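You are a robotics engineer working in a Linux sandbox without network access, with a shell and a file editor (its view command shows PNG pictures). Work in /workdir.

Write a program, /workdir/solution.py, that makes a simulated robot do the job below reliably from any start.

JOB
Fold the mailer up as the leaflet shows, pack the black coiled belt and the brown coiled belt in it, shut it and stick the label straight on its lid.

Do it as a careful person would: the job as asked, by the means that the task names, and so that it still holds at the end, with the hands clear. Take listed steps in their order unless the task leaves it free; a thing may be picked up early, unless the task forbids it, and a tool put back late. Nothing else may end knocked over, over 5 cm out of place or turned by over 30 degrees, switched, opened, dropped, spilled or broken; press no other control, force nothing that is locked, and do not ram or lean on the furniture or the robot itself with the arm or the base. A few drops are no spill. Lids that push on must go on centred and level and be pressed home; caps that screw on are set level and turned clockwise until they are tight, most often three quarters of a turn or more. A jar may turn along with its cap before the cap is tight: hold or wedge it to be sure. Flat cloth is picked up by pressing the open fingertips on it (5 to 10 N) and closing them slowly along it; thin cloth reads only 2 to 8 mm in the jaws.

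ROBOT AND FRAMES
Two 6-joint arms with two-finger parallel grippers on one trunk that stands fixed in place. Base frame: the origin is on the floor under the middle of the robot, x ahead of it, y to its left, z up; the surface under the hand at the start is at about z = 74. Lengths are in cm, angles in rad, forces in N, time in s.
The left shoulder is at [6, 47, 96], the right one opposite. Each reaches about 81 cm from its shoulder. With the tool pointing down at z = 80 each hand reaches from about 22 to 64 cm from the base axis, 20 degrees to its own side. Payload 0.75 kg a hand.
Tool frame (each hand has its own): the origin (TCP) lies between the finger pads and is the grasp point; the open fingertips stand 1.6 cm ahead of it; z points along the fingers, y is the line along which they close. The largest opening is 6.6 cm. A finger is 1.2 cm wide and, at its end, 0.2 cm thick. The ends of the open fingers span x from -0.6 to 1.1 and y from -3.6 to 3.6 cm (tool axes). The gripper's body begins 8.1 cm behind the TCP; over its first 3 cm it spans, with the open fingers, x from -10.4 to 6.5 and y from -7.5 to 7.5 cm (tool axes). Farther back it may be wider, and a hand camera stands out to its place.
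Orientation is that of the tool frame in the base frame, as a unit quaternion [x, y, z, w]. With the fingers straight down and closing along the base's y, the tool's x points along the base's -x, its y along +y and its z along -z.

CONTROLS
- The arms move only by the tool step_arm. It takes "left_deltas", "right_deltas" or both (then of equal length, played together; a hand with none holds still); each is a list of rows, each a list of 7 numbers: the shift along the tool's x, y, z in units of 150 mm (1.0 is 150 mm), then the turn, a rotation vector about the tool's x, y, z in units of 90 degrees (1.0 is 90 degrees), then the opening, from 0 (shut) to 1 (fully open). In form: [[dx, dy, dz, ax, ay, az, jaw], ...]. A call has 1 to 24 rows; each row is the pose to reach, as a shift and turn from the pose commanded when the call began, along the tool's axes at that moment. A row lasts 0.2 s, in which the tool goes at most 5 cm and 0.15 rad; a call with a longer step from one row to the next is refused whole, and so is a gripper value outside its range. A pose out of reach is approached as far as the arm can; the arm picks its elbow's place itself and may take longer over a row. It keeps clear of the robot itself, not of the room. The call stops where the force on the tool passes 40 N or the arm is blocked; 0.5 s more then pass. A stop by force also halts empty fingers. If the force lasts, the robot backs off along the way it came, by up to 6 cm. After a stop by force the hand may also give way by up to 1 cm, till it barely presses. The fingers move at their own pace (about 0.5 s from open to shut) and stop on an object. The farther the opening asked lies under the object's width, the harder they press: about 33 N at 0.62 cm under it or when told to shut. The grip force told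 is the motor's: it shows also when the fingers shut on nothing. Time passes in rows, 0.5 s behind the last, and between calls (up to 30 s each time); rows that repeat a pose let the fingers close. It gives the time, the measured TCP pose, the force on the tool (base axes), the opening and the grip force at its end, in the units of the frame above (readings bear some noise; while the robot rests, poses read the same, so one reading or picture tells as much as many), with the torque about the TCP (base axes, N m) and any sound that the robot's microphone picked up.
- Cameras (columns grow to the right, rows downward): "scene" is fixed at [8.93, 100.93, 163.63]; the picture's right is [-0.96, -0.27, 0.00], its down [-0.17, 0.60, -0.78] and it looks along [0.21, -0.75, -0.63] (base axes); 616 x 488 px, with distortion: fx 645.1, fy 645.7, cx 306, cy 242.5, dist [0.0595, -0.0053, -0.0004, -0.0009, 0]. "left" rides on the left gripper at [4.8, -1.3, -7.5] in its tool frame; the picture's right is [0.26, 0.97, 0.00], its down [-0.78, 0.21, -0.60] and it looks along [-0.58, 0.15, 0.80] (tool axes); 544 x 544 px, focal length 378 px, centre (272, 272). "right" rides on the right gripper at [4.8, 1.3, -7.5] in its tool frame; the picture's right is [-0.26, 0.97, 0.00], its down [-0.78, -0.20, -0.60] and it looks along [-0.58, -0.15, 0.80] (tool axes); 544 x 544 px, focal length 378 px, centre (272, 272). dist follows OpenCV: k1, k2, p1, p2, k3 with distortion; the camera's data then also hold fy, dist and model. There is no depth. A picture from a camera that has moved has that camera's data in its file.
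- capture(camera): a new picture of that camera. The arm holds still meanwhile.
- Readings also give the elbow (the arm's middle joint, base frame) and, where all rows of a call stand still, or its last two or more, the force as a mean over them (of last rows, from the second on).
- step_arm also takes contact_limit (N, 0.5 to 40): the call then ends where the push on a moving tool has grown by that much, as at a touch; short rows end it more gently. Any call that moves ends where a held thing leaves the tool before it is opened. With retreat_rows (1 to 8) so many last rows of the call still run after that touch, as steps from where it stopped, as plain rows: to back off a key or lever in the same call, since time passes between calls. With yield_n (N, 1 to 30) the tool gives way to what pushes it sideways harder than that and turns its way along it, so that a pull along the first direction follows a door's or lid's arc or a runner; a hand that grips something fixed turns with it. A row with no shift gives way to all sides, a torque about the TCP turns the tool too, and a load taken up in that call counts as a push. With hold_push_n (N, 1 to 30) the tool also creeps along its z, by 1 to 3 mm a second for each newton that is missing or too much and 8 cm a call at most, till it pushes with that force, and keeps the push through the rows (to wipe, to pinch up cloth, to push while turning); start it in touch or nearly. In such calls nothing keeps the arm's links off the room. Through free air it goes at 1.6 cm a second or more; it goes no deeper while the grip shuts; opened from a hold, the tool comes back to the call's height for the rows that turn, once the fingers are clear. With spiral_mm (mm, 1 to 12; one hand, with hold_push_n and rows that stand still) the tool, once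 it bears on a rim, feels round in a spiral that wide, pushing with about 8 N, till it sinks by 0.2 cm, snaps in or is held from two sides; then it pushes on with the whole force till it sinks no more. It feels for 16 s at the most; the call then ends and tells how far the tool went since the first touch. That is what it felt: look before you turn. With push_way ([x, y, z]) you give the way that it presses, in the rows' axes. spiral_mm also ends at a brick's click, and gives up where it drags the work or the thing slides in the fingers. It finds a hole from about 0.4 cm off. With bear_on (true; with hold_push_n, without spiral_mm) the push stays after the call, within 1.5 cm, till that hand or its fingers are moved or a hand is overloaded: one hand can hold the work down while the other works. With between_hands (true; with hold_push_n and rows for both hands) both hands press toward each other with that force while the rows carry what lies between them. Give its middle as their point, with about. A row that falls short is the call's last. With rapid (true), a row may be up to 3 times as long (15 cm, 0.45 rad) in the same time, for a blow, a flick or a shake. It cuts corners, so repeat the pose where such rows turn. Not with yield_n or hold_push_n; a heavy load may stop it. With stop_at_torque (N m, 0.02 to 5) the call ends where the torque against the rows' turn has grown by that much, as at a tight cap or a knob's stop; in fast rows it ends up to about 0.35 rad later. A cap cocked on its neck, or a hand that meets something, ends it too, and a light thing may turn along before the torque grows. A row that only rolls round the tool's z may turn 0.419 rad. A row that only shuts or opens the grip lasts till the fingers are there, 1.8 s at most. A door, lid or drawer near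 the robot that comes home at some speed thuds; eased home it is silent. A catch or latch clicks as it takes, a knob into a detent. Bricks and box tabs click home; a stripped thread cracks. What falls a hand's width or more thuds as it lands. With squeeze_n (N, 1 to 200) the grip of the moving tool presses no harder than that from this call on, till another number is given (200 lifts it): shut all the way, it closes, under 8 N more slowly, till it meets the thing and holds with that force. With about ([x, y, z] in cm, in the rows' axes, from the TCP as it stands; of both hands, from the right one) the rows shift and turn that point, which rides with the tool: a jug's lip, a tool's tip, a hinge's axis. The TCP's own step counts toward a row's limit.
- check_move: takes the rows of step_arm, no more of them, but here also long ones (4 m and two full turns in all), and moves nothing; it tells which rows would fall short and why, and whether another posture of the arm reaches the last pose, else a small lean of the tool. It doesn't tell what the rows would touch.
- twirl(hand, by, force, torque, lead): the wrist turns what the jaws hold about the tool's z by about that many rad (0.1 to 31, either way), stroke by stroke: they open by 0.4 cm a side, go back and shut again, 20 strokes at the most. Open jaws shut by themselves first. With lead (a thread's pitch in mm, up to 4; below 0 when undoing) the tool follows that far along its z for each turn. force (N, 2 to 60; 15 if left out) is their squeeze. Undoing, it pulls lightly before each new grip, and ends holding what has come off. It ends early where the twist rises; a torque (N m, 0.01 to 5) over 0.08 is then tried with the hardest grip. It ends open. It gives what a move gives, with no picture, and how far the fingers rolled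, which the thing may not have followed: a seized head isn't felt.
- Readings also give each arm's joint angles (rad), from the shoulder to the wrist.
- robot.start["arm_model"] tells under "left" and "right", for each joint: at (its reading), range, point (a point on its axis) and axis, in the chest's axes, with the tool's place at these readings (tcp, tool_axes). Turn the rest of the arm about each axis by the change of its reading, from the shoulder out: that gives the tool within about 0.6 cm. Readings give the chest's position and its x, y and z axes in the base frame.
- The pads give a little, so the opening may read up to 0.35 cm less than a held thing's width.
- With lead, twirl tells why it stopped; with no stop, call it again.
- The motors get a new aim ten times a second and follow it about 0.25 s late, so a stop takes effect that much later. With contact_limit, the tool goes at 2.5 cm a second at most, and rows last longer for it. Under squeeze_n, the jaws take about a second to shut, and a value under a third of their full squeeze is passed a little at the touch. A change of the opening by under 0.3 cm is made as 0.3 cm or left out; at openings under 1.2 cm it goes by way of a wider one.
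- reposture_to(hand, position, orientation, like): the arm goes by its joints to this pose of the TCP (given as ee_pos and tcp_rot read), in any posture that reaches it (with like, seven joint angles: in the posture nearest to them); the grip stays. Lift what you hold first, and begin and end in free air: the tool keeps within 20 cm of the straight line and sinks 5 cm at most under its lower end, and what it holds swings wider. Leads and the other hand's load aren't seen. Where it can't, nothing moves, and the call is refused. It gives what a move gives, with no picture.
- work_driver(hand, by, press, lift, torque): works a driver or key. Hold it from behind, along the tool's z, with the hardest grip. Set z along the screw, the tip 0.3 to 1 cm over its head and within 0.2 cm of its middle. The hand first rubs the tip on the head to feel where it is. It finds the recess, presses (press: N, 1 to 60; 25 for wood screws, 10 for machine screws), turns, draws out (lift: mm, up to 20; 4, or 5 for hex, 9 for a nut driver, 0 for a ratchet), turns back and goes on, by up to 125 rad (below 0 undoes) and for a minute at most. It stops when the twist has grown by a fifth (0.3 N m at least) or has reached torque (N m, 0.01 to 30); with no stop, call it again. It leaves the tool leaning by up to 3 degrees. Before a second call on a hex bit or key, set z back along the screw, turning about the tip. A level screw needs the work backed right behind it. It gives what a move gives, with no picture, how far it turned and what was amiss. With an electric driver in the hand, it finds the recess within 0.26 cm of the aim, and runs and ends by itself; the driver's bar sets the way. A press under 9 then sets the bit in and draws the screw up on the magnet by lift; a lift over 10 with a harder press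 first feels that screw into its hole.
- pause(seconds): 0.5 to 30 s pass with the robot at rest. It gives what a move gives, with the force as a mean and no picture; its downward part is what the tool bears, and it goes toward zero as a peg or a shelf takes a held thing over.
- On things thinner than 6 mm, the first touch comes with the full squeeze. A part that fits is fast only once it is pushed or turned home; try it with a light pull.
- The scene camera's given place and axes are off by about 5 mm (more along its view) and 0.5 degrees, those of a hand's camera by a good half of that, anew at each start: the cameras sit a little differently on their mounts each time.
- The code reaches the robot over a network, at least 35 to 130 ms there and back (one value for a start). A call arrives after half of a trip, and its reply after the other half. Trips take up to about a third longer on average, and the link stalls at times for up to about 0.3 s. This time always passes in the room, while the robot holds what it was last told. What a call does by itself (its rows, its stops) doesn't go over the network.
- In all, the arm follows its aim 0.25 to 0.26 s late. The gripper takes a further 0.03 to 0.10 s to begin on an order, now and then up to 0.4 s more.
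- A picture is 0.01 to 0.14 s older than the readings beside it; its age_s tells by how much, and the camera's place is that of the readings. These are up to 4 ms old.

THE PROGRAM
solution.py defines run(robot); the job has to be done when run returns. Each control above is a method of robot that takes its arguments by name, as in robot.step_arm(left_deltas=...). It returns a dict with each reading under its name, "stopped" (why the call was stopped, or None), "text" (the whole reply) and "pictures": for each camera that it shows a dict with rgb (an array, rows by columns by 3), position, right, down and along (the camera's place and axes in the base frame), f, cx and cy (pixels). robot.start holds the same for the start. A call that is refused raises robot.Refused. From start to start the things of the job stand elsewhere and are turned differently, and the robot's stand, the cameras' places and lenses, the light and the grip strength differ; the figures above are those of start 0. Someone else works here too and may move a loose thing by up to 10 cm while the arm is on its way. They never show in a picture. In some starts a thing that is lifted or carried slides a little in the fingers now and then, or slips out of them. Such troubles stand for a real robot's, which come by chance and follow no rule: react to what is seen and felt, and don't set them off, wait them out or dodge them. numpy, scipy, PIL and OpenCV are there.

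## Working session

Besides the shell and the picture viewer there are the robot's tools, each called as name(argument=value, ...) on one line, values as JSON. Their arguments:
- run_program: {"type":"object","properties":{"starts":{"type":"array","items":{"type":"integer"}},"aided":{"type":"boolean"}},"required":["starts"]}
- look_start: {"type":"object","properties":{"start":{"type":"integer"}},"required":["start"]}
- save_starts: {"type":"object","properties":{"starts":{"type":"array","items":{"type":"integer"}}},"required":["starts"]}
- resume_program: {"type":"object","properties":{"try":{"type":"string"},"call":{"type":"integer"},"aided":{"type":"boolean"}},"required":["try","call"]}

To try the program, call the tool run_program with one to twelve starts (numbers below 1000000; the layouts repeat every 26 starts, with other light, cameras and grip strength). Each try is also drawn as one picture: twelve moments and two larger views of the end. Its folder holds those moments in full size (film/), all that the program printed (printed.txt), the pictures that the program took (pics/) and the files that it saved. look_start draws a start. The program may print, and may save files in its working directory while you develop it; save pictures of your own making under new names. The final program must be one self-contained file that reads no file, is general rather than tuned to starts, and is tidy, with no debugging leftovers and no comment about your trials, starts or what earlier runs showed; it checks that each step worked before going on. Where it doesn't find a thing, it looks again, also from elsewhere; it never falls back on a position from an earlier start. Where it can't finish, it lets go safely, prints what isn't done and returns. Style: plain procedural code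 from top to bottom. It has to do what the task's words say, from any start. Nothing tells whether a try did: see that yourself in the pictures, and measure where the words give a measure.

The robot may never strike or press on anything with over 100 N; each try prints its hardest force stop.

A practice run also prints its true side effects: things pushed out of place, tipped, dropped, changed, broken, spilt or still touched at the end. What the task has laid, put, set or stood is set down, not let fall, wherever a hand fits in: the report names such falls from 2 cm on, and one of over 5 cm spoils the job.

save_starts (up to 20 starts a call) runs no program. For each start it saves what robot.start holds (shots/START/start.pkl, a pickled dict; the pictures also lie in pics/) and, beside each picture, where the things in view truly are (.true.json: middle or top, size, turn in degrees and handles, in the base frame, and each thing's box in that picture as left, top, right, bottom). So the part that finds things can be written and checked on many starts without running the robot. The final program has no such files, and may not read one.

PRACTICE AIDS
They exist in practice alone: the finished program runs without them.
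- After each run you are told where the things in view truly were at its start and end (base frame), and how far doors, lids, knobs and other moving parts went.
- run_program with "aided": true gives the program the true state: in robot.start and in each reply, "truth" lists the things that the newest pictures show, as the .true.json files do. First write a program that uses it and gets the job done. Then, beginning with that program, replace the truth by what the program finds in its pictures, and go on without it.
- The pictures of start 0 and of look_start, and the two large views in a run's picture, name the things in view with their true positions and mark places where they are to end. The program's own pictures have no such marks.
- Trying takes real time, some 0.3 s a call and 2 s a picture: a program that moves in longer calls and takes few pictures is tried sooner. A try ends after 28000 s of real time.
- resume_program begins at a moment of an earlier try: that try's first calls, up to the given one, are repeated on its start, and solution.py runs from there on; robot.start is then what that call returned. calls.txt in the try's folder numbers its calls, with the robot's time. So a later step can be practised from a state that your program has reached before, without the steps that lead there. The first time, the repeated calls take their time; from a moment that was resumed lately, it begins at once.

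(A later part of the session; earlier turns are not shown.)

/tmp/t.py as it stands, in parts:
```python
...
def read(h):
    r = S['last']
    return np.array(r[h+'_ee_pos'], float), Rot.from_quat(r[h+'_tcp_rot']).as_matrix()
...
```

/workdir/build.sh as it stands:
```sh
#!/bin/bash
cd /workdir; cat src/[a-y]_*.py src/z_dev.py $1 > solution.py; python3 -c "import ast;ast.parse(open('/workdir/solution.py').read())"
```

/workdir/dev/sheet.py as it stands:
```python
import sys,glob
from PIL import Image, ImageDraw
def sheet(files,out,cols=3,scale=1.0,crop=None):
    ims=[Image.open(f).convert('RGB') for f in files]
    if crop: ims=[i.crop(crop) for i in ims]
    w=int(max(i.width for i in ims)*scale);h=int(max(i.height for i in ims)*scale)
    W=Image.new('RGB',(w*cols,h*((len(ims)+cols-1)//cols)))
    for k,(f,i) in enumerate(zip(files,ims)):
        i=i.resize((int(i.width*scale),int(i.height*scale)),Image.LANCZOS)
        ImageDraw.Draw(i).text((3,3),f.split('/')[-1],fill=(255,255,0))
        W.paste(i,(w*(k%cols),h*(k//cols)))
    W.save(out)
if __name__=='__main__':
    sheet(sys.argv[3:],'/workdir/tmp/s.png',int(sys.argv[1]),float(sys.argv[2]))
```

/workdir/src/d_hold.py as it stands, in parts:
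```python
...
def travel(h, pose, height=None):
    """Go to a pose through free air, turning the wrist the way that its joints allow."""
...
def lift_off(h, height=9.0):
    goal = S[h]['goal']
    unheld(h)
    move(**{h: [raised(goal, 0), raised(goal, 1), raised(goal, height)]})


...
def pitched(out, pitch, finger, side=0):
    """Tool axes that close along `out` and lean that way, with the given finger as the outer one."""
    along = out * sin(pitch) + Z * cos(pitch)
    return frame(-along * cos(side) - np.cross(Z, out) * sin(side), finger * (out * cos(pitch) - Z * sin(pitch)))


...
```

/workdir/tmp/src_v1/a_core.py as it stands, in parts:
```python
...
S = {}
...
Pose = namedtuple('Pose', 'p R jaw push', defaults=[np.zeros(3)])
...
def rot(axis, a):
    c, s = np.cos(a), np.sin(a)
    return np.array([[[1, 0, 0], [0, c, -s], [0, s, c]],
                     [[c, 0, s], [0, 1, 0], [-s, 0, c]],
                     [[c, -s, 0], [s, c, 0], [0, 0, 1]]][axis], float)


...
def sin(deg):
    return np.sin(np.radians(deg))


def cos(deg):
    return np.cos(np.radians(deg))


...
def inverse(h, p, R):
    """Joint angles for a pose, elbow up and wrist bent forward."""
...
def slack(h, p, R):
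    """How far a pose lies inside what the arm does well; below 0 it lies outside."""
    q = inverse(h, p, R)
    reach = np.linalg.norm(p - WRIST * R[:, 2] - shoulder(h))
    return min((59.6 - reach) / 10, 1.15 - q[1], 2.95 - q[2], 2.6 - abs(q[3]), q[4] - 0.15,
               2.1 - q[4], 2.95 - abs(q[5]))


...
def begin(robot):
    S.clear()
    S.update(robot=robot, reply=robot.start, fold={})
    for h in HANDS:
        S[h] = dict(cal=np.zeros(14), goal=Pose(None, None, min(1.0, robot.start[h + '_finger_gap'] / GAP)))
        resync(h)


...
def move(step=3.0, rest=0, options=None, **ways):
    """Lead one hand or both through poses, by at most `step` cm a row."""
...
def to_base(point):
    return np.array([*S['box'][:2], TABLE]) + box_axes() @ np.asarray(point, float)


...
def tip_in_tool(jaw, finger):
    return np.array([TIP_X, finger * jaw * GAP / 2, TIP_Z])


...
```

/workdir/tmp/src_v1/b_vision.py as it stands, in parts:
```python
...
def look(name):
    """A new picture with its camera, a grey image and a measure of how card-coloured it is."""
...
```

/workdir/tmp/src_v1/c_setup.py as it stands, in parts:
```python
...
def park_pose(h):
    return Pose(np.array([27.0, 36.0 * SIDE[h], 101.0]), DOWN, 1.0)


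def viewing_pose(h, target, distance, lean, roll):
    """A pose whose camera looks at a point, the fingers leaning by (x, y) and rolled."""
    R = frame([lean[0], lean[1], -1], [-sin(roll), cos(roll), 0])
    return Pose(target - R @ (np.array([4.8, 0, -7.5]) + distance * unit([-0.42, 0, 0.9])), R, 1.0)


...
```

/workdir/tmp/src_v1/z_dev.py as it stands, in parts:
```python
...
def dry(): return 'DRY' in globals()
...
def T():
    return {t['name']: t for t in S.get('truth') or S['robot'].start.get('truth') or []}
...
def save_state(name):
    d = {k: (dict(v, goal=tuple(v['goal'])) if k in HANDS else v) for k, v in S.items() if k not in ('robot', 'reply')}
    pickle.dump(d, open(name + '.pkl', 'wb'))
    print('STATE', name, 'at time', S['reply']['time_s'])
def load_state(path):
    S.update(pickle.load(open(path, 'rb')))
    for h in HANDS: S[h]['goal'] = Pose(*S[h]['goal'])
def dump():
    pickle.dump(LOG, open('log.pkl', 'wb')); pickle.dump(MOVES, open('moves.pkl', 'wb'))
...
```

View /workdir/tmp/s.png

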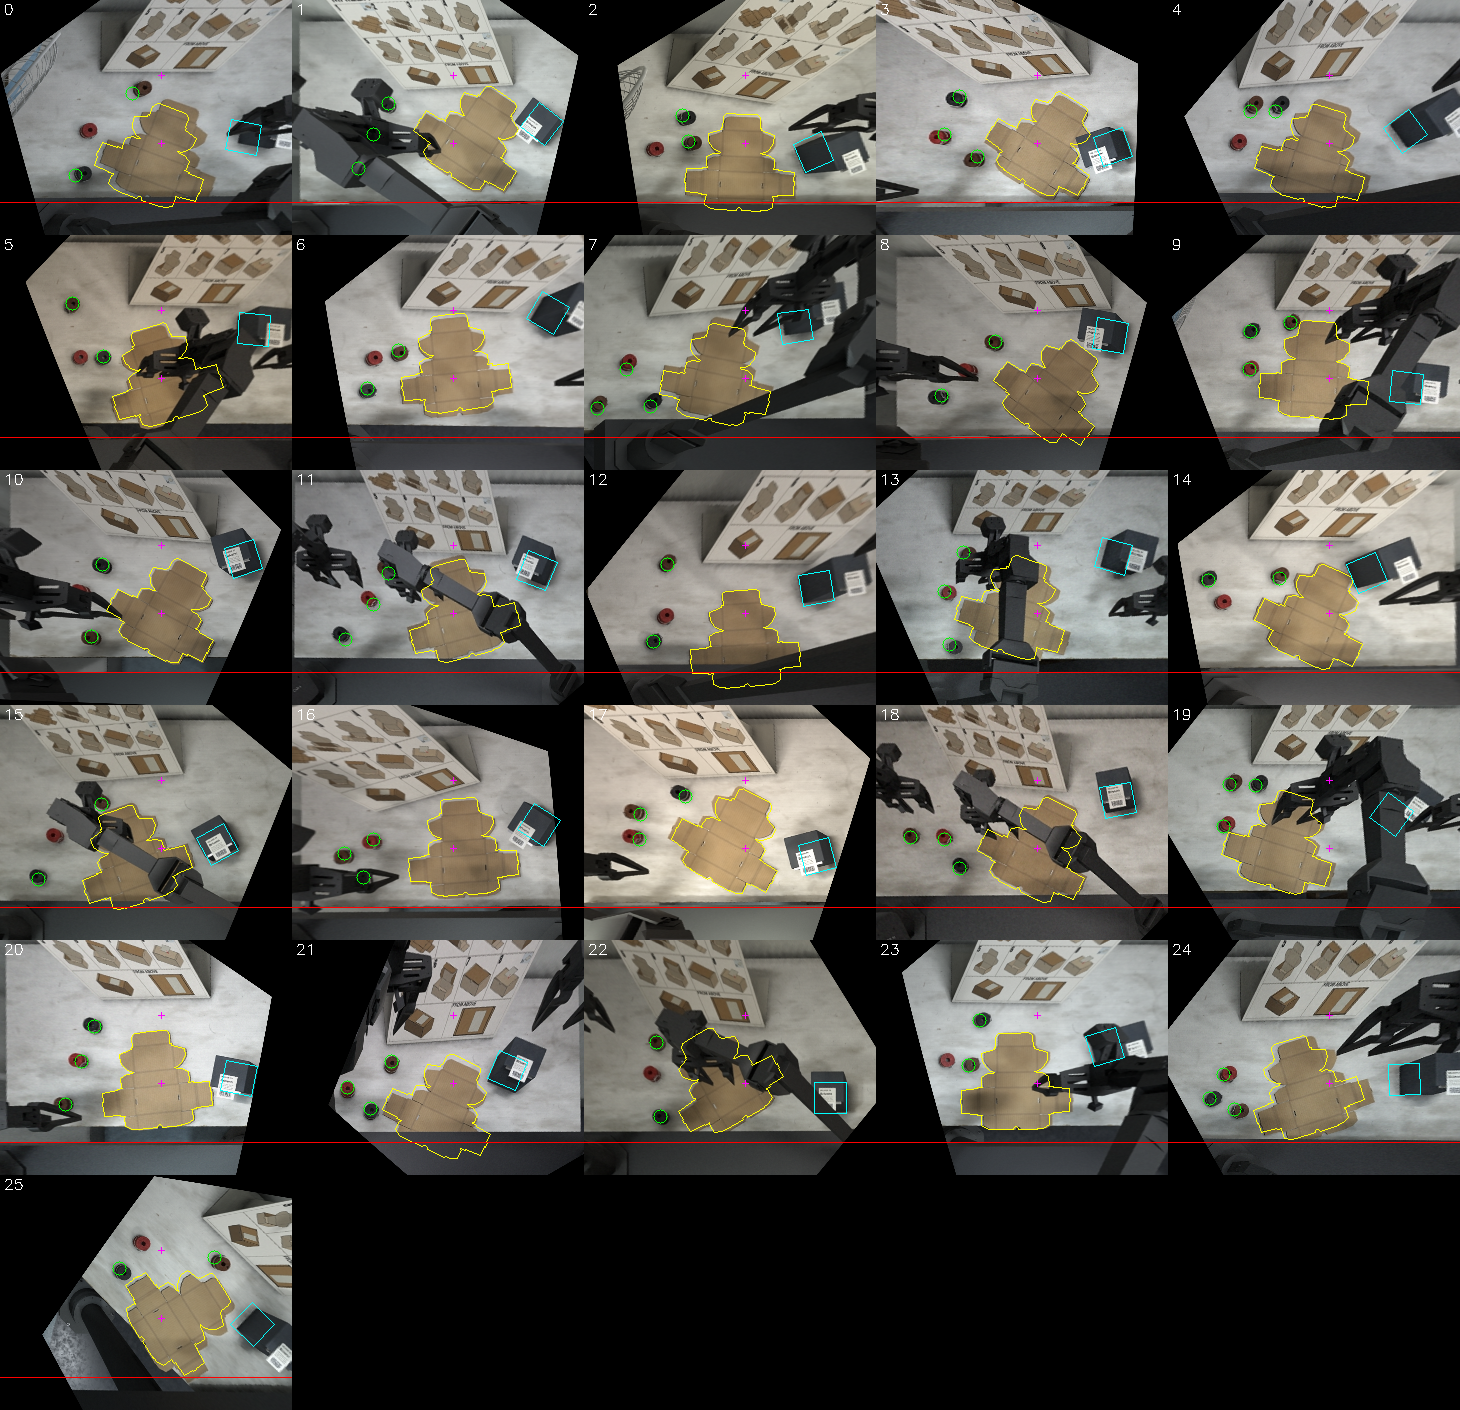

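```bash
cd /workdir && cat > dev/e17.py <<'E'
def run(robot):
    begin(robot)
    load_state('/workdir/runs/064_start20/s4.pkl'); h='right'
    S['tag']='label'
    lift_off('right',8); travel('left',park_pose('left'))
    L=np.array([37.5,-29.2,81.5])
    for lean,roll,d,t in (((0.0,0),0,22,L),((0.8,0),0,18,L),((0.9,-0.5),-30,16,L-[3,0,0]),((0.3,-1.0),-70,16,L-[3,0,0])):
        p=viewing_pose(h,t,d,lean,roll); print(p.p,slack(h,p.p,p.R))
        travel(h,p,14); look(h)
    travel(h,viewing_pose(h,to_base([0,0,6]),22,(0,0.4),0),14); look(h)
    print(T())
    dump()
E
./build.sh dev/e17.py && python3 dev/dry.py runs/064_start20/s4.pkl v | cut -c1-200; grep -n "747\.\|748\." runs/064_start20/calls.txt; tail -3 runs/064_start20/calls.txt; ls runs/005_start19 runs/005_start19/pics; python3 - <<'E'
import json,glob
for k in (0,2,5):
  for f in glob.glob(f'/workdir/shots/{k}/pics/*.true.json'):
    d=json.load(open(f)); print(k,f[-22:],[t['name'] for t in d['things'] if not t['name'].startswith('mailer ')], [x for x in d if x!='things'])
E
```

```text
[ 33.   -29.2   93.94] 0.9230393971708013
[ 29.8  -29.2   86.62] 0.353685610065432
[ 28.92 -26.08  84.97] 0.50119900755853
[ 32.58 -23.08  84.92] 0.44551142008421163
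{'mailer': {'name': 'mailer', 'centre': [36.5, 8.0, 74.1], 'size': [17.6, 10.3, 0.3], 'yaw': -84.0, 'tilt': 0, 'foot_top_z': [74.0, 74.3]}, 'coiled belt': {'name': 'coiled belt', 'centre': [48.4, 30.8
dry: calls 7 pics 5 time 25
416:416 747.8 s pause
417:417 748.0 s capture
418:418 748.1 s capture
416 747.8 s pause
417 748.0 s capture
418 748.1 s capture
runs/005_start19:
calls.txt
film
film.png
pics
printed.txt
solution.py

runs/005_start19/pics:
000_left.json
000_left.png
000_right.json
000_right.png
000_scene.json
000_scene.png
004_left.json
004_left.png
006_left.json
006_left.png
008_left.json
008_left.png
011_left.json
011_left.png
013_left.json
013_left.png
015_left.json
015_left.png
017_left.json
017_left.png
020_left.json
020_left.png
0 cs/000_scene.true.json ['mailer', 'coiled belt', 'coiled belt', 'label'] ['time_s']
0 cs/000_right.true.json ['mailer', 'coiled belt', 'coiled belt', 'label'] ['time_s']
0 ics/000_left.true.json ['mailer', 'coiled belt', 'coiled belt', 'label'] ['time_s']
2 cs/000_scene.true.json ['mailer', 'coiled belt', 'coiled belt', 'label', 'label feeder'] ['time_s']
2 cs/000_right.true.json ['mailer', 'coiled belt', 'coiled belt', 'label', 'label feeder'] ['time_s']
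2 ics/000_left.true.json ['mailer', 'coiled belt', 'coiled belt', 'label', 'label feeder'] ['time_s']
5 cs/000_scene.true.json ['mailer', 'coiled belt', 'coiled belt', 'label'] ['time_s']
5 cs/000_right.true.json ['mailer', 'coiled belt', 'coiled belt', 'label'] ['time_s']
5 ics/000_left.true.json ['mailer', 'coiled belt', 'coiled belt', 'label'] ['time_s']
```

resume_program(try="064_start20", call=418, aided=true)

```text
start 20: the program ran to its end; ended at 774 s after 12 calls; force stops 0; side effects: none; picture: runs/065_start20/film.png
truly, at the start (base frame, cm): mailer middle [33.8, 1.6, 74.1], turned -84.0 degrees; coiled belt middle [61.7, 25.5, 74.9], turned -159.0 degrees; mailer inside top [34.2, 1.7, 74.3], turned -84.0 degrees; coiled belt middle [31.9, 36.9, 74.9], turned 130.0 degrees; label middle [37.5, -29.2, 81.5], turned -101.0 degrees; mailer left inner wall middle [32.0, 19.8, 74.1], turned to -0.0 degrees (shut 90.0, open 0.0); mailer left wall top middle [32.3, 16.6, 74.1], turned to -0.0 degrees (shut 90.0, open 0.0); mailer left back ear middle [40.7, 13.1, 74.1], turned to 0.0 degrees (shut 90.0, open 0.0); mailer left outer wall middle [32.6, 13.4, 74.1], turned to -0.0 degrees (shut 90.0, open 0.0); coiled belt middle [48.4, 30.8, 74.9], turned -130.0 degrees; mailer left lid wing middle [48.8, 13.0, 74.1], turned to 0.0 degrees (shut 90.0, open 0.0); mailer right front ear middle [26.9, -9.9, 74.1], turned to -0.0 degrees (shut 90.0, open 0.0); mailer left front ear middle [24.8, 11.5, 74.1], turned to -0.0 degrees (shut 90.0, open 0.0); mailer right outer wall middle [35.0, -10.1, 74.1], turned to -0.0 degrees (shut 90.0, open 0.0); mailer right wall top middle [35.3, -13.4, 74.1], turned to -0.0 degrees (shut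 90.0, open 0.0); mailer front wall middle [25.8, 0.8, 74.1], turned to 0.0 degrees (shut 90.0, open 0.0)
truly, at the end (base frame, cm): coiled belt middle [61.7, 25.5, 74.9], turned -159.0 degrees; coiled belt middle [31.9, 36.9, 74.9], turned 130.0 degrees; label middle [37.5, -29.2, 81.5], turned -101.0 degrees; mailer lid middle [36.5, 8.0, 80.3], turned to 86.1 degrees (shut 90.0, open 0.0); mailer right wall top middle [37.4, -0.5, 80.0], turned to 93.7 degrees (shut 90.0, open 0.0); mailer tuck flap middle [31.6, 7.5, 77.9], turned to 93.3 degrees (shut 90.0, open 0.0); mailer right lid wing middle [37.2, 0.6, 78.2], turned to 98.7 degrees (shut 90.0, open 0.0); mailer front wall middle [31.3, 7.4, 77.1], turned to 89.3 degrees (shut 90.0, open 0.0); mailer right front ear middle [34.5, -0.8, 77.0], turned to 89.4 degrees (shut 90.0, open 0.0); mailer right inner wall middle [37.3, -0.1, 77.1], turned to 85.6 degrees (shut 90.0, open 0.0); mailer right outer wall middle [37.4, -0.8, 77.1], turned to 89.5 degrees (shut 90.0, open 0.0); mailer left wall top middle [35.6, 16.5, 80.1], turned to 81.4 degrees (shut 90.0, open 0.0); mailer back wall middle [41.6, 8.5, 77.1], turned to 91.0 degrees (shut 90.0, open 0.0); mailer left lid wing middle [35.6, 15.5, 78.2], turned to 94.8 degrees (shut 90.0, open 0.0); mailer left inner wall middle [35.6, 16.1, 77.3], turned to 97.8 degrees (shut 90.0, open 0.0); mailer left front ear middle [32.7, 16.1, 77.0], turned to 89.4 degrees (shut 90.0, open 0.0)
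truly, parts that move: mailer left inner wall turns from 90 (shut) to 0 (open) degrees: -0 at the start, -0 to 98.7 on the way, 97.8 at the end; mailer left wall top turns from 90 (shut) to 0 (open) degrees: -0 at the start, -0 to 82.5 on the way, 81.4 at the end; mailer left back ear turns from 90 (shut) to 0 (open) degrees: 0 at the start, 0 to 89.8 on the way, 89.5 at the end; mailer left outer wall turns from 90 (shut) to 0 (open) degrees: -0 at the start, -0 to 90.3 on the way, 89.6 at the end; mailer left lid wing turns from 90 (shut) to 0 (open) degrees: 0 at the start, 0 to 161.6 on the way, 94.8 at the end; mailer right front ear turns from 90 (shut) to 0 (open) degrees: -0 at the start, -0 to 89.4 on the way, 89.4 at the end; mailer left front ear turns from 90 (shut) to 0 (open) degrees: -0 at the start, -0 to 89.8 on the way, 89.4 at the end; mailer right outer wall turns from 90 (shut) to 0 (open) degrees: -0 at the start, -0 to 90.4 on the way, 89.5 at the end
'axis': [0.1, -0.99, 0.0], 'pivot': [41.5, 8.5, 80.0], 'now': 86.1, 'shut_open': [90.0, 0.0]}, 'mailer right wall top': {'name': 'mailer right wall top', 'centre': [37.4, -0.5, 80.0], 'moves': 'turns', 'axis': [-0.99, -0.1, 0.0], 'pivot': [37.4, -0.8, 80.1], 'now': 93.7, 'shut_open': [90.0, 0.0]}, 'mailer tuck flap': {'name': 'mailer tuck flap', 'centre': [31.6, 7.5, 77.9], 'handles': [[31.6, 7.5, 76.1]], 'moves': 'turns', 'axis': [0.1, -0.99, 0.0], 'pivot': [31.6, 7.5, 80.6], 'now': 93.3, 'shut_open': [90.0, 0.0]}, 'mailer right lid wing': {'name': 'mailer right lid wing', 'centre': [37.2, 0.6, 78.2], 'handles': [[36.0, 0.8, 76.2]], 'moves': 'turns', 'axis': [0.99, 0.1, -0.05], 'pivot': [37.5, 0.4, 80.3], 'now': 98.7, 'shut_open': [90.0, 0.0]}, 'mailer front wall': {'name': 'mailer front wall', 'centre':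 [31.3, 7.4, 77.1], 'moves': 'turns', 'axis': [-0.1, 0.99, 0.0], 'pivot': [31.4, 7.4, 74.1], 'now': 89.3, 'shut_open': [90.0, 0.0]}, 'mailer right front ear': {'name': 'mailer right front ear', 'centre': [34.5, -0.8, 77.0], 'handles': [[36.2, -0.6, 76.6]], 'moves': 'turns', 'axis': [-0.01, 0.0, 1.0], 'pivot': [32.2, -1.0, 77.2], 'now': 89.4, 'shut_open': [90.0, 0.0]}, 'mailer right inner wall': {'name': 'mailer right inner wall', 'centre': [37.3, -0.1, 77.1], 'handles': [[37.3, -0.1, 75.0]], 'moves': 'turns', 'axis': [-0.99, -0.1, 0.0], 'pivot': [37.3, -0.2, 80.0], 'now': 85.6, 'shut_open': [90.0, 0.0]}, 'mailer right outer wall': {'name': 'mailer right outer wall', 'centre': [37.4, -0.8, 77.1], 'moves': 'turns', 'axis': [-0.99, -0.1, 0.0], 'pivot': [37.4, -0.8, 74.1], 'now': 89.5, 'shut_open': [90.0, 0.0]}, 'mailer left wall top': {'name': 'mailer left wall top', 'centre': [35.6, 16.5, 80.1], 'moves': 'turns', 'axis': [0.99, 0.1, 0.0], 'pivot': [35.6, 16.8, 80.1], 'now': 81.4, 'shut_open': [90.0, 0.0]}, 'mailer back wall': {'name': 'mailer back wall', 'centre': [41.6, 8.5, 77.1], 'moves': 'turns', 'axis': [0.1, -0.99, 0.0], 'pivot': [41.6, 8.5, 74.1], 'now': 91.0, 'shut_open': [90.0, 0.0]}, 'mailer left lid wing': {'name': 'mailer left lid wing', 'centre': [35.6, 15.5, 78.2], 'handles': [[34.5, 15.2, 76.2]], 'moves': 'turns', 'axis': [-0.99, -0.1, 0.05], 'pivot': [35.9, 15.7, 80.3], 'now': 94.8, 'shut_open': [90.0, 0.0]}, 'mailer left inner wall': {'name': 'mailer left inner wall', 'centre': [35.6, 16.1, 77.3], 'handles': [[35.6, 16.0, 75.1]], 'moves': 'turns', 'axis': [0.99, 0.1, 0.0], 'pivot': [35.6, 16.1, 80.2], 'now': 97.8, 'shut_open': [90.0, 0.0]}}
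```

```bash
cd /workdir && python3 dev/over.py 065_start20 0 1 2 3 -p; grep -o "'label[a-z ]*': {[^}]*}" runs/065_start20/printed.txt; grep -ho '"name": "label feeder"[^}]*' shots/2/pics/000_scene.true.json; python3 -c "
import json
for t in json.load(open('/workdir/shots/2/pics/000_scene.true.json'))['things']:
    if 'label' in t['name']: print(t)"
```

```text
'label': {'name': 'label', 'centre': [37.5, -29.2, 81.5], 'size': [6.0, 8.0, 0.0], 'yaw': -101.0, 'tilt': 0, 'foot_top_z': [81.5, 81.6]}
"name": "label feeder", "centre": [36.4, -26.2, 77.7], "size": [12.0, 11.8, 7.5], "yaw": -67.0, "tilt": 0, "foot_top_z": [74.0, 81.5], "box": [288, 199, 349, 255]
{'name': 'label', 'centre': [32.5, -27.9, 81.5], 'size': [6.0, 8.0, 0.0], 'yaw': -67.0, 'tilt': 0, 'foot_top_z': [81.5, 81.6], 'box': [316, 202, 356, 218]}
{'name': 'label feeder', 'centre': [36.4, -26.2, 77.7], 'size': [12.0, 11.8, 7.5], 'yaw': -67.0, 'tilt': 0, 'foot_top_z': [74.0, 81.5], 'box': [288, 199, 349, 255]}
```

View /workdir/tmp/s.png

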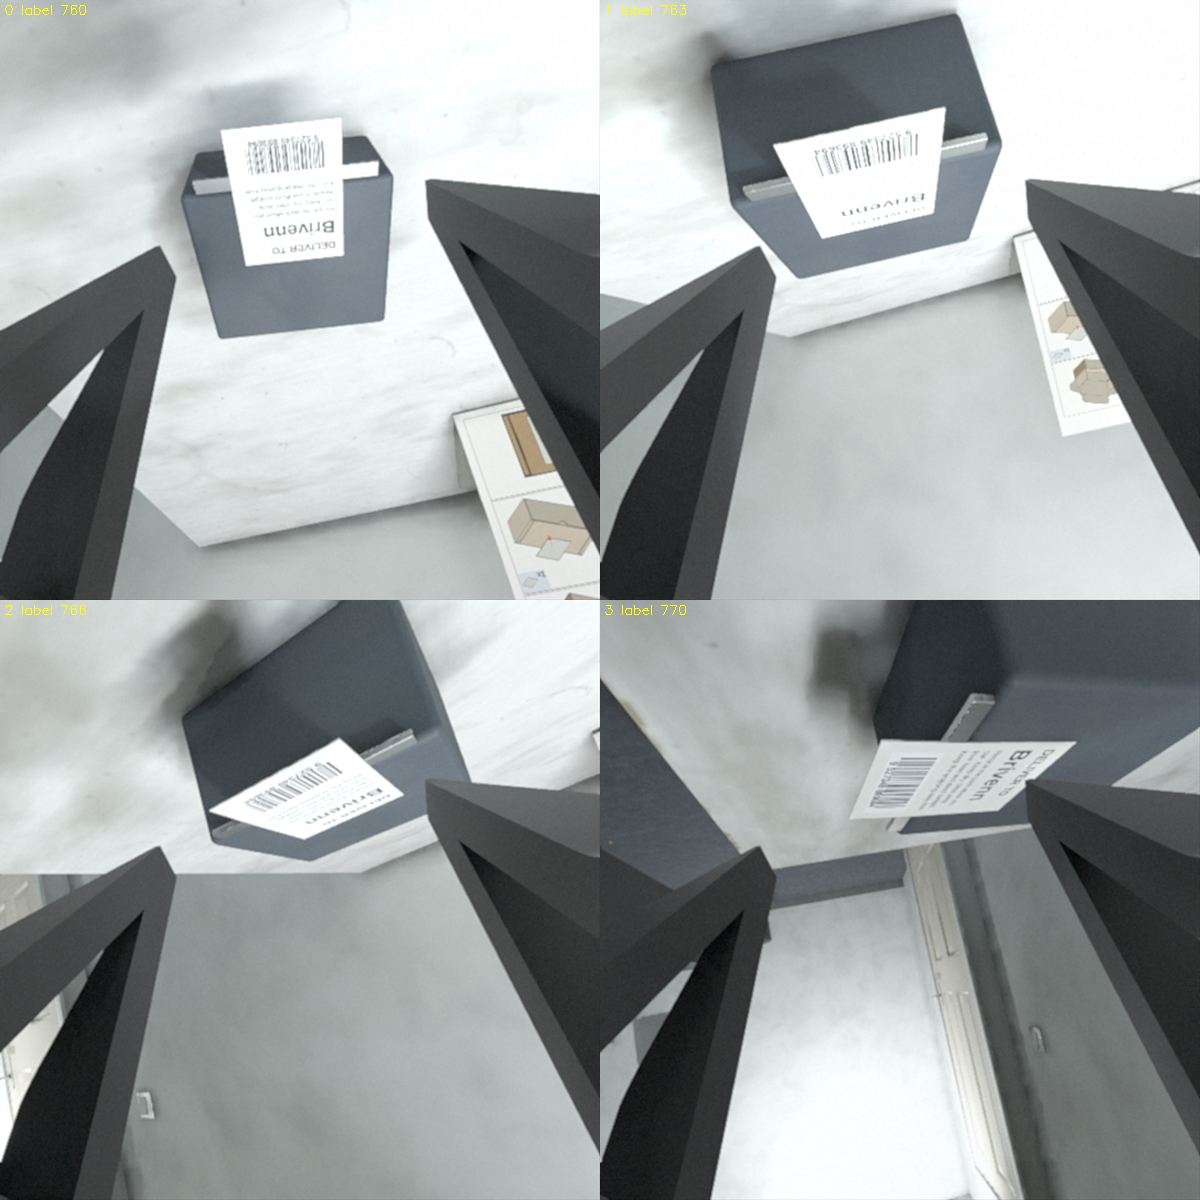

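```bash
cd /workdir && python3 dev/sheet.py 4 0.62 runs/005_start19/pics/0[012][14568037]_left.png; ls runs/005_start19/pics/*left.png
```

```text
runs/005_start19/pics/000_left.png
runs/005_start19/pics/004_left.png
runs/005_start19/pics/006_left.png
runs/005_start19/pics/008_left.png
runs/005_start19/pics/011_left.png
runs/005_start19/pics/013_left.png
runs/005_start19/pics/015_left.png
runs/005_start19/pics/017_left.png
runs/005_start19/pics/020_left.png
```

View /workdir/tmp/s.png

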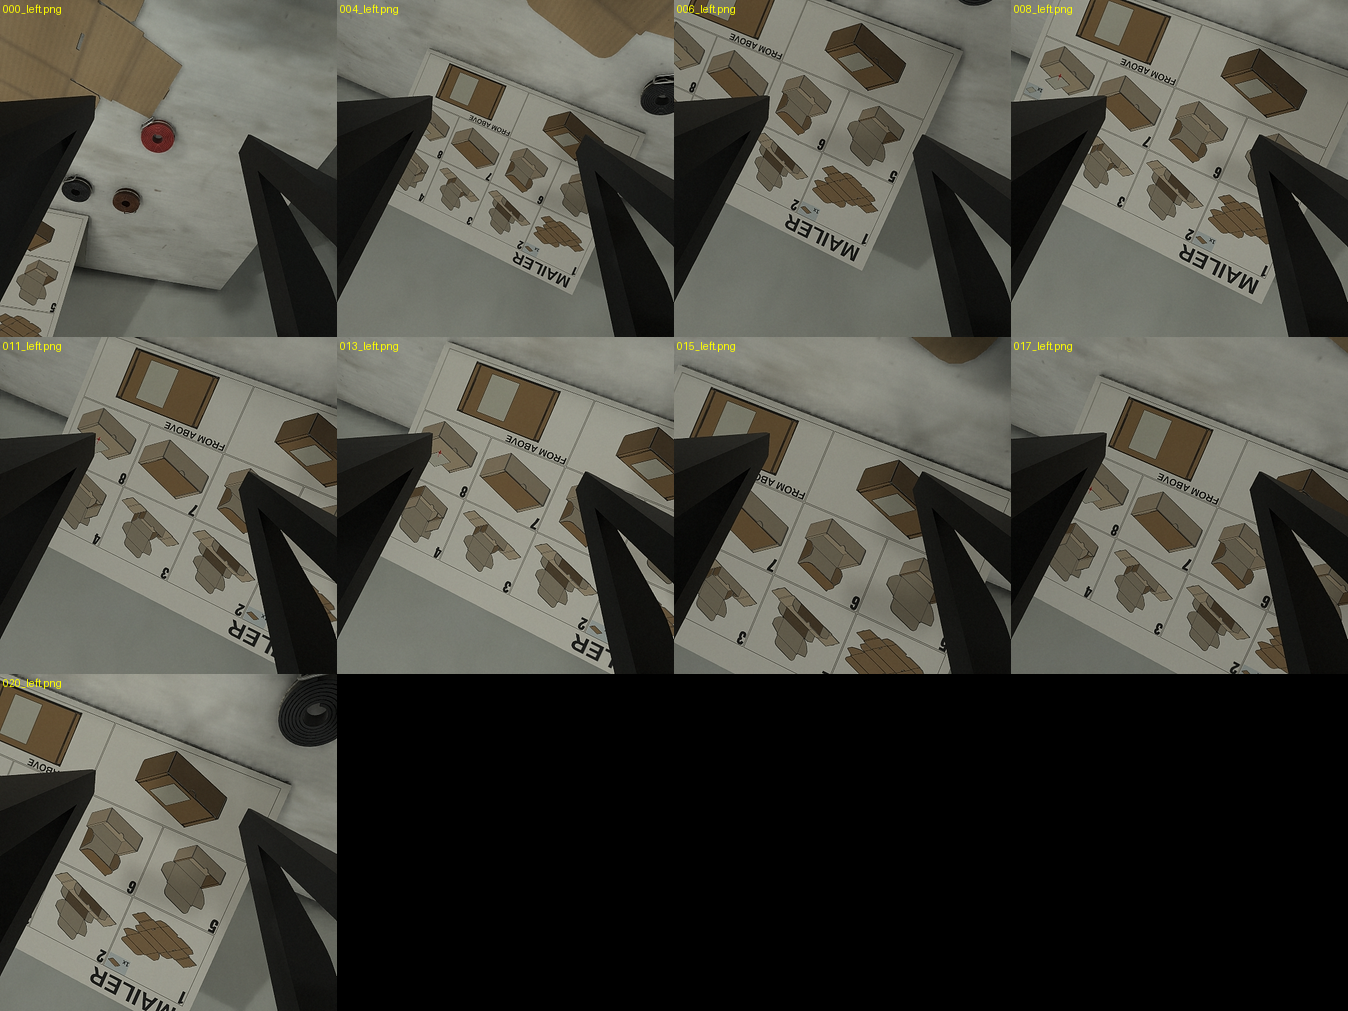

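```bash
cd /workdir && cat > dev/e17.py <<'E'
def lab(tag,cams=('right','left')):
    if dry(): return
    for c in cams: look(c)
    r=S['reply']; print(tag,'t=%.0f'%r['time_s'],'gap',r['right_finger_gap'],r['right_grasp_force'],'F',r['right_contact_force'],[(k,[t.get(x) for x in ('centre','size','yaw','tilt','foot_top_z')]) for k,t in T().items() if 'label' in k])
def run(robot):
    begin(robot)
    load_state('/workdir/runs/064_start20/s4.pkl'); h='right'
    S['tag']='label'
    lift_off('right',8)
    L=np.array([37.5,-29.2,81.5]); u=rot(2,np.radians(-11))[:,0]; th=45
    travel('left',viewing_pose('left',L+2*Z,30,(0.2,-1.3),-70),20)
    R=pitched(-u,90-th,1)
    def P(p,jaw): return Pose(p-R@tip_in_tool(jaw,0),R,jaw)
    g=L-2.7*u
    print(slack(h,*P(g,0)[:2]),inverse(h,*P(g,0)[:2]))
    travel(h,P(g-4*R[:,2],0.55),16); move(step=1,**{h:P(g,0.55)}); lab('open')
    move(rest=2,**{h:P(g,0)}); lab('shut')
    for s in (2.5,5,8):
        move(step=0.5,**{h:P(g+s*((1-cos(th))*u+sin(th)*Z),0)}); lab('peel')
    move(step=1,**{h:P(g+8*(1-cos(th))*u+11*Z,0)}); lab('up',('right','left','scene'))
    save_state('s1'); dump()
E
./build.sh dev/e17.py && python3 dev/dry.py runs/064_start20/s4.pkl v | cut -c1-200
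```

```text
  !! HANDS label left 0.1 at tool point [ 1.87  5.03 -5.  ]
0.48483815068605995 [ 1.    0.23  2.47 -1.47  0.72  0.92]
  !! HANDS label right 0.0 at tool point [-1.6  -1.47 -1.95]
  !! OBST label right feeder 0.0 tool point [-0.17  1.81  1.65] tcp [ 33.76 -28.16  82.67]
STATE s1 at time 18.000000000000004
dry: calls 9 pics 0 time 18
```

```bash
cd /workdir && sed -i "s/viewing_pose('left',L+2\*Z,30,(0.2,-1.3),-70),20/viewing_pose('left',L+2*Z,36,(-0.25,-2.2),-90),20/" dev/e17.py && ./build.sh dev/e17.py && python3 dev/dry.py runs/064_start20/s4.pkl v | cut -c1-200
```

```text
  !! HANDS label left 0.1 at tool point [ 1.01 -3.29 -0.93]
0.48483815068605995 [ 1.    0.23  2.47 -1.47  0.72  0.92]
  !! OBST label right feeder 0.0 tool point [-0.17  1.81  1.65] tcp [ 33.76 -28.16  82.67]
STATE s1 at time 18.800000000000004
dry: calls 9 pics 0 time 19
```

```bash
cd /workdir && python3 - <<'E'
s=open('dev/e17.py').read()
s=s.replace("    travel('left',viewing_pose('left',L+2*Z,36,(-0.25,-2.2),-90),20)\n","")
s=s.replace("travel(h,P(g-4*R[:,2],0.55),16);","travel(h,P(g-4*R[:,2],0.55),16); travel('left',viewing_pose('left',L+2*Z,33,(-0.25,-2.2),-90),18);")
open('dev/e17.py','w').write(s)
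E
./build.sh dev/e17.py && python3 dev/dry.py runs/064_start20/s4.pkl v | cut -c1-200
```

```text
0.48483815068605995 [ 1.    0.23  2.47 -1.47  0.72  0.92]
  !! OBST label right feeder 0.0 tool point [-0.17  1.81  1.65] tcp [ 33.76 -28.16  82.67]
STATE s1 at time 18.6
dry: calls 9 pics 0 time 19
```

resume_program(try="064_start20", call=418, aided=true)

```text
start 20: the program ran to its end; ended at 769 s after 22 calls; force stops 0; side effects: none; picture: runs/066_start20/film.png
truly, at the start (base frame, cm): mailer middle [33.8, 1.6, 74.1], turned -84.0 degrees; coiled belt middle [61.7, 25.5, 74.9], turned -159.0 degrees; mailer inside top [34.2, 1.7, 74.3], turned -84.0 degrees; coiled belt middle [31.9, 36.9, 74.9], turned 130.0 degrees; label middle [37.5, -29.2, 81.5], turned -101.0 degrees; mailer left inner wall middle [32.0, 19.8, 74.1], turned to -0.0 degrees (shut 90.0, open 0.0); mailer left wall top middle [32.3, 16.6, 74.1], turned to -0.0 degrees (shut 90.0, open 0.0); mailer left back ear middle [40.7, 13.1, 74.1], turned to 0.0 degrees (shut 90.0, open 0.0); mailer left outer wall middle [32.6, 13.4, 74.1], turned to -0.0 degrees (shut 90.0, open 0.0); coiled belt middle [48.4, 30.8, 74.9], turned -130.0 degrees; mailer left lid wing middle [48.8, 13.0, 74.1], turned to 0.0 degrees (shut 90.0, open 0.0); mailer right front ear middle [26.9, -9.9, 74.1], turned to -0.0 degrees (shut 90.0, open 0.0); mailer left front ear middle [24.8, 11.5, 74.1], turned to -0.0 degrees (shut 90.0, open 0.0); mailer right outer wall middle [35.0, -10.1, 74.1], turned to -0.0 degrees (shut 90.0, open 0.0); mailer right wall top middle [35.3, -13.4, 74.1], turned to -0.0 degrees (shut 90.0, open 0.0); mailer front wall middle [25.8, 0.8, 74.1],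 turned to 0.0 degrees (shut 90.0, open 0.0)
truly, at the end (base frame, cm): coiled belt middle [61.7, 25.5, 74.9], turned -159.0 degrees; coiled belt middle [31.9, 36.9, 74.9], turned 130.0 degrees; label middle [37.5, -29.2, 81.5], turned -101.0 degrees; mailer right wall top middle [37.4, -0.5, 80.0], turned to 93.7 degrees (shut 90.0, open 0.0); mailer right outer wall middle [37.4, -0.8, 77.1], turned to 89.5 degrees (shut 90.0, open 0.0); mailer right lid wing middle [37.2, 0.6, 78.2], turned to 98.7 degrees (shut 90.0, open 0.0); mailer lid middle [36.5, 8.0, 80.3], turned to 86.1 degrees (shut 90.0, open 0.0); mailer tuck flap middle [31.6, 7.5, 77.9], turned to 93.3 degrees (shut 90.0, open 0.0); mailer front wall middle [31.3, 7.4, 77.1], turned to 89.3 degrees (shut 90.0, open 0.0); label feeder middle [41.7, -30.0, 77.7], turned -101.0 degrees; mailer left wall top middle [35.6, 16.5, 80.1], turned to 81.4 degrees (shut 90.0, open 0.0); coiled belt middle [48.4, 30.8, 74.9], turned -130.0 degrees; mailer leaflet middle [81.8, 2.3, 87.3], turned -89.0 degrees
truly, parts that move: mailer left inner wall turns from 90 (shut) to 0 (open) degrees: -0 at the start, -0 to -0 on the way, -0 at the end; mailer left wall top turns from 90 (shut) to 0 (open) degrees: -0 at the start, -0 to 81.4 on the way, 81.4 at the end; mailer left back ear turns from 90 (shut) to 0 (open) degrees: 0 at the start, 0 to 0 on the way, 0 at the end; mailer left outer wall turns from 90 (shut) to 0 (open) degrees: -0 at the start, -0 to -0 on the way, -0 at the end; mailer left lid wing turns from 90 (shut) to 0 (open) degrees: 0 at the start, 0 to 0 on the way, 0 at the end; mailer right front ear turns from 90 (shut) to 0 (open) degrees: -0 at the start, -0 to -0 on the way, -0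 at the end; mailer left front ear turns from 90 (shut) to 0 (open) degrees: -0 at the start, -0 to -0 on the way, -0 at the end; mailer right outer wall turns from 90 (shut) to 0 (open) degrees: -0 at the start, -0 to 89.5 on the way, 89.5 at the end
0.48483815068605995 [ 1.    0.23  2.47 -1.47  0.72  0.92]
open t=759 gap 3.59 0.1 F [-3.2, -3.2, 2.8] [('label', [[37.5, -29.2, 81.5], [6.0, 8.0, 0.0], -101.0, 0, [81.5, 81.6]]), ('label feeder', [[41.7, -30.0, 77.7], [12.0, 11.8, 7.5], -101.0, 0, [74.0, 81.5]])]
shut t=761 gap 0.0 25.8 F [-1.9, -3.5, 3.0] [('label', [[37.5, -29.2, 81.5], [6.0, 8.0, 0.0], -101.0, 0, [81.5, 81.6]]), ('label feeder', [[41.7, -30.0, 77.7], [12.0, 11.8, 7.5], -101.0, 0, [74.0, 81.5]])]
peel t=763 gap 0.0 26.1 F [-0.2, 0.1, -4.7] [('label', [[37.5, -29.2, 81.5], [6.0, 8.0, 0.0], -101.0, 0, [81.5, 81.6]]), ('label feeder', [[41.7, -30.0, 77.7], [12.0, 11.8, 7.5], -101.0, 0, [74.0, 81.5]])]
peel t=765 gap 0.0 25.9 F [-0.5, -1.1, -5.0] [('label', [[37.5, -29.2, 81.5], [6.0, 8.0, 0.0], -101.0, 0, [81.5, 81.6]]), ('label feeder', [[41.7, -30.0, 77.7], [12.0, 11.8, 7.5], -101.0, 0, [74.0, 81.5]])]
peel t=767 gap 0.0 25.6 F [0.4, 0.3, -4.8] [('label', [[37.5, -29.2, 81.5], [6.0, 8.0, 0.0], -101.0, 0, [81.5, 81.6]]), ('label feeder', [[41.7, -30.0, 77.7], [12.0, 11.8, 7.5], -101.0, 0, [74.0, 81.5]])]
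up t=769 gap 0.0 25.9 F [0.8, -0.2, -4.5] [('label', [[37.5, -29.2, 81.5], [6.0, 8.0, 0.0], -101.0, 0, [81.5, 81.6]]), ('label feeder', [[41.7, -30.0, 77.7], [12.0, 11.8, 7.5], -101.0, 0, [74.0, 81.5]])]
STATE s1 at time 769.0
```

```bash
cd /workdir && cat runs/066_start20/printed.txt; python3 dev/over.py 066_start20 0 1 3 5 7 9 8 11 10 -p
```

```text
0.48483815068605995 [ 1.    0.23  2.47 -1.47  0.72  0.92]
open t=759 gap 3.59 0.1 F [-3.2, -3.2, 2.8] [('label', [[37.5, -29.2, 81.5], [6.0, 8.0, 0.0], -101.0, 0, [81.5, 81.6]]), ('label feeder', [[41.7, -30.0, 77.7], [12.0, 11.8, 7.5], -101.0, 0, [74.0, 81.5]])]
shut t=761 gap 0.0 25.8 F [-1.9, -3.5, 3.0] [('label', [[37.5, -29.2, 81.5], [6.0, 8.0, 0.0], -101.0, 0, [81.5, 81.6]]), ('label feeder', [[41.7, -30.0, 77.7], [12.0, 11.8, 7.5], -101.0, 0, [74.0, 81.5]])]
peel t=763 gap 0.0 26.1 F [-0.2, 0.1, -4.7] [('label', [[37.5, -29.2, 81.5], [6.0, 8.0, 0.0], -101.0, 0, [81.5, 81.6]]), ('label feeder', [[41.7, -30.0, 77.7], [12.0, 11.8, 7.5], -101.0, 0, [74.0, 81.5]])]
peel t=765 gap 0.0 25.9 F [-0.5, -1.1, -5.0] [('label', [[37.5, -29.2, 81.5], [6.0, 8.0, 0.0], -101.0, 0, [81.5, 81.6]]), ('label feeder', [[41.7, -30.0, 77.7], [12.0, 11.8, 7.5], -101.0, 0, [74.0, 81.5]])]
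peel t=767 gap 0.0 25.6 F [0.4, 0.3, -4.8] [('label', [[37.5, -29.2, 81.5], [6.0, 8.0, 0.0], -101.0, 0, [81.5, 81.6]]), ('label feeder', [[41.7, -30.0, 77.7], [12.0, 11.8, 7.5], -101.0, 0, [74.0, 81.5]])]
up t=769 gap 0.0 25.9 F [0.8, -0.2, -4.5] [('label', [[37.5, -29.2, 81.5], [6.0, 8.0, 0.0], -101.0, 0, [81.5, 81.6]]), ('label feeder', [[41.7, -30.0, 77.7], [12.0, 11.8, 7.5], -101.0, 0, [74.0, 81.5]])]
STATE s1 at time 769.0
```

View /workdir/tmp/s.png

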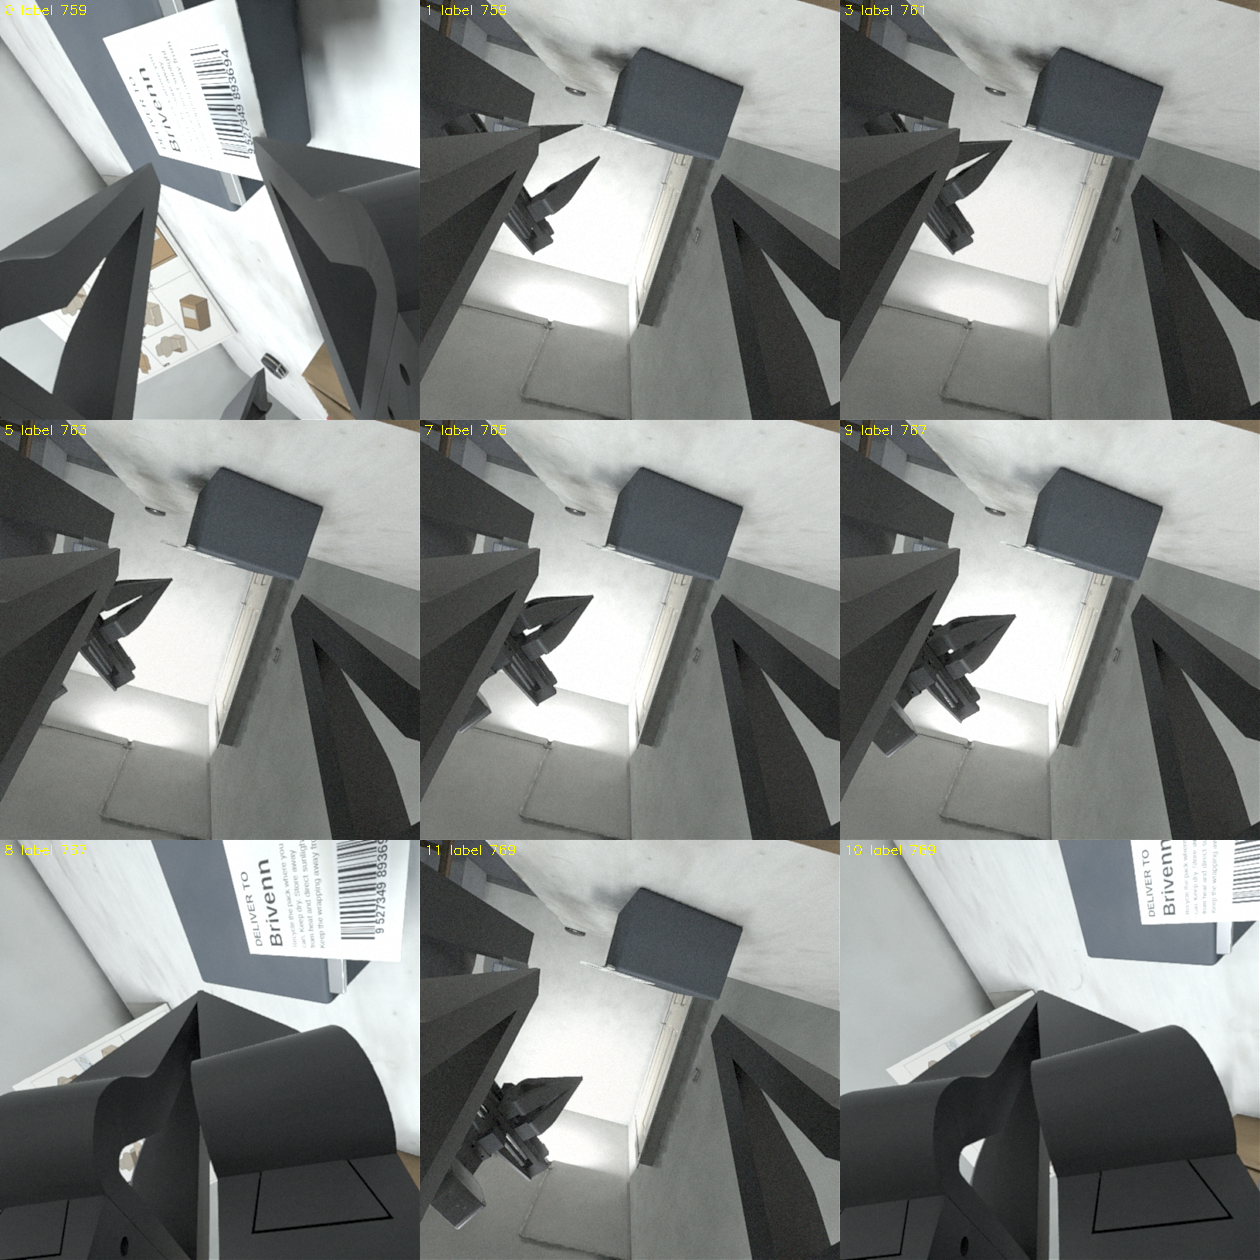

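```bash
cd /workdir && cat > tmp/ov.py <<'E'
import pickle,sys,numpy as np,cv2
from PIL import Image
G={}
for f in ('a_core','b_vision'): exec(open('/workdir/src/%s.py'%f).read(),G)
tiles=[]
Lc=np.array([37.5,-29.2,81.5]); R=G['rot'](2,np.radians(-11))
P=Lc+np.array([[-4,-3,0],[4,-3,0],[4,3,0],[-4,3,0]])@R.T
F=np.array([41.7,-30,81.5])+np.array([[-5.9,-6,0],[5.9,-6,0],[5.9,6,0],[-5.9,6,0]])@R.T
for a in sys.argv[1:]:
    run,i=a.split(':'); e=pickle.load(open('/workdir/runs/%s_start20/log.pkl'%run,'rb'))[int(i)]; v=e['view']; im=e['rgb'].copy()
    for Q in (P,F,F-[0,0,7.5]): cv2.polylines(im,[(G['project'](v,Q)*16).astype(np.int32)],True,(0,255,0),1,cv2.LINE_AA,4)
    for h,(p,Rr,jaw) in e['hands'].items():
        for k in (-1,1): cv2.circle(im,tuple(G['project'](v,(p+Rr@G['tip_in_tool'](jaw,k))[None])[0].astype(int).tolist()),2,(255,0,0),-1)
    print(a,v.get('q'),e['hands']['right'][0]); tiles.append(cv2.resize(im,(544,544)))
while len(tiles)%2: tiles.append(0*tiles[0])
Image.fromarray(np.vstack([np.hstack(tiles[i:i+2]) for i in range(0,len(tiles),2)])).save('/workdir/tmp/s.png')
E
python3 tmp/ov.py 066:0 066:3 065:0 065:2; python3 - <<'E'
import pickle,numpy as np
np.set_printoptions(precision=2,suppress=True)
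for m in pickle.load(open('/workdir/runs/066_start20/moves.pkl','rb'))[:7]:
    r=m['right']; print(r['goal'][0],r['true'][0],r['read'][0],r['sent'][0],r['stopped'])
d=pickle.load(open('/workdir/runs/066_start20/s1.pkl','rb'))
for h in ('left','right'): print(np.degrees(d[h]['cal'][:6]),d[h]['cal'][6:9],np.degrees(d[h]['cal'][9:]))
E
```

```text
066:0 [ 0.9939489   0.18839504  2.45219088 -1.44620625  0.735058    0.9466881 ] [ 34.48912137 -27.1206611   84.32531381]
066:3 [-0.76905482  0.82979678  1.43662344 -1.56432737  0.82061589  2.11681492] [ 34.54708064 -27.01859321  84.26488664]
065:0 [ 0.56648889 -0.09565512  2.03574392  0.05567007  1.13305948  0.57263847] [ 33.11950679 -28.77095114  95.61383557]
065:2 [ 1.21173311  0.19278026  2.29511891 -0.96208994  1.0521577   2.48093062] [ 29.37134903 -25.17808709  86.70378421]
[37.49 -1.33 89.98] [38.11 -1.06 93.29] [38.17 -1.23 93.42] [37.59 -1.2  91.34] False
[ 30.99 -27.62  85.5 ] [ 31.32 -26.73  87.15] [ 31.2  -27.35  87.04] [ 30.62 -28.47  84.99] False
[ 30.99 -27.62  85.5 ] [ 31.3  -26.76  87.05] [ 31.18 -27.38  86.94] [ 30.62 -28.47  84.99] False
[ 33.76 -28.16  82.67] [ 34.49 -27.12  84.33] [ 34.36 -27.78  84.24] [ 33.76 -28.7   82.44] False
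[ 33.76 -28.16  82.67] [ 34.55 -27.02  84.26] [ 34.42 -27.68  84.18] [ 33.76 -28.7   82.44] False
[ 34.48 -28.3   84.43] [ 35.05 -27.34  86.07] [ 34.91 -27.96  85.97] [ 34.56 -28.66  84.74] False
[ 35.2  -28.44  86.2 ] [ 35.62 -27.51  87.85] [ 35.47 -28.1   87.74] [ 35.28 -28.84  86.53] False
[ 0.57 -0.27 -0.19 -2.57 -0.58 -1.98] [ 0.16 -0.   -0.14] [ 0.39  0.14 -0.12 -0.6   0.8 ]
[ 0.39  0.18 -0.25 -1.26 -0.27 -0.01] [-0.04  0.13  0.03] [-0.22  0.11 -0.04 -0.3   0.43]
```

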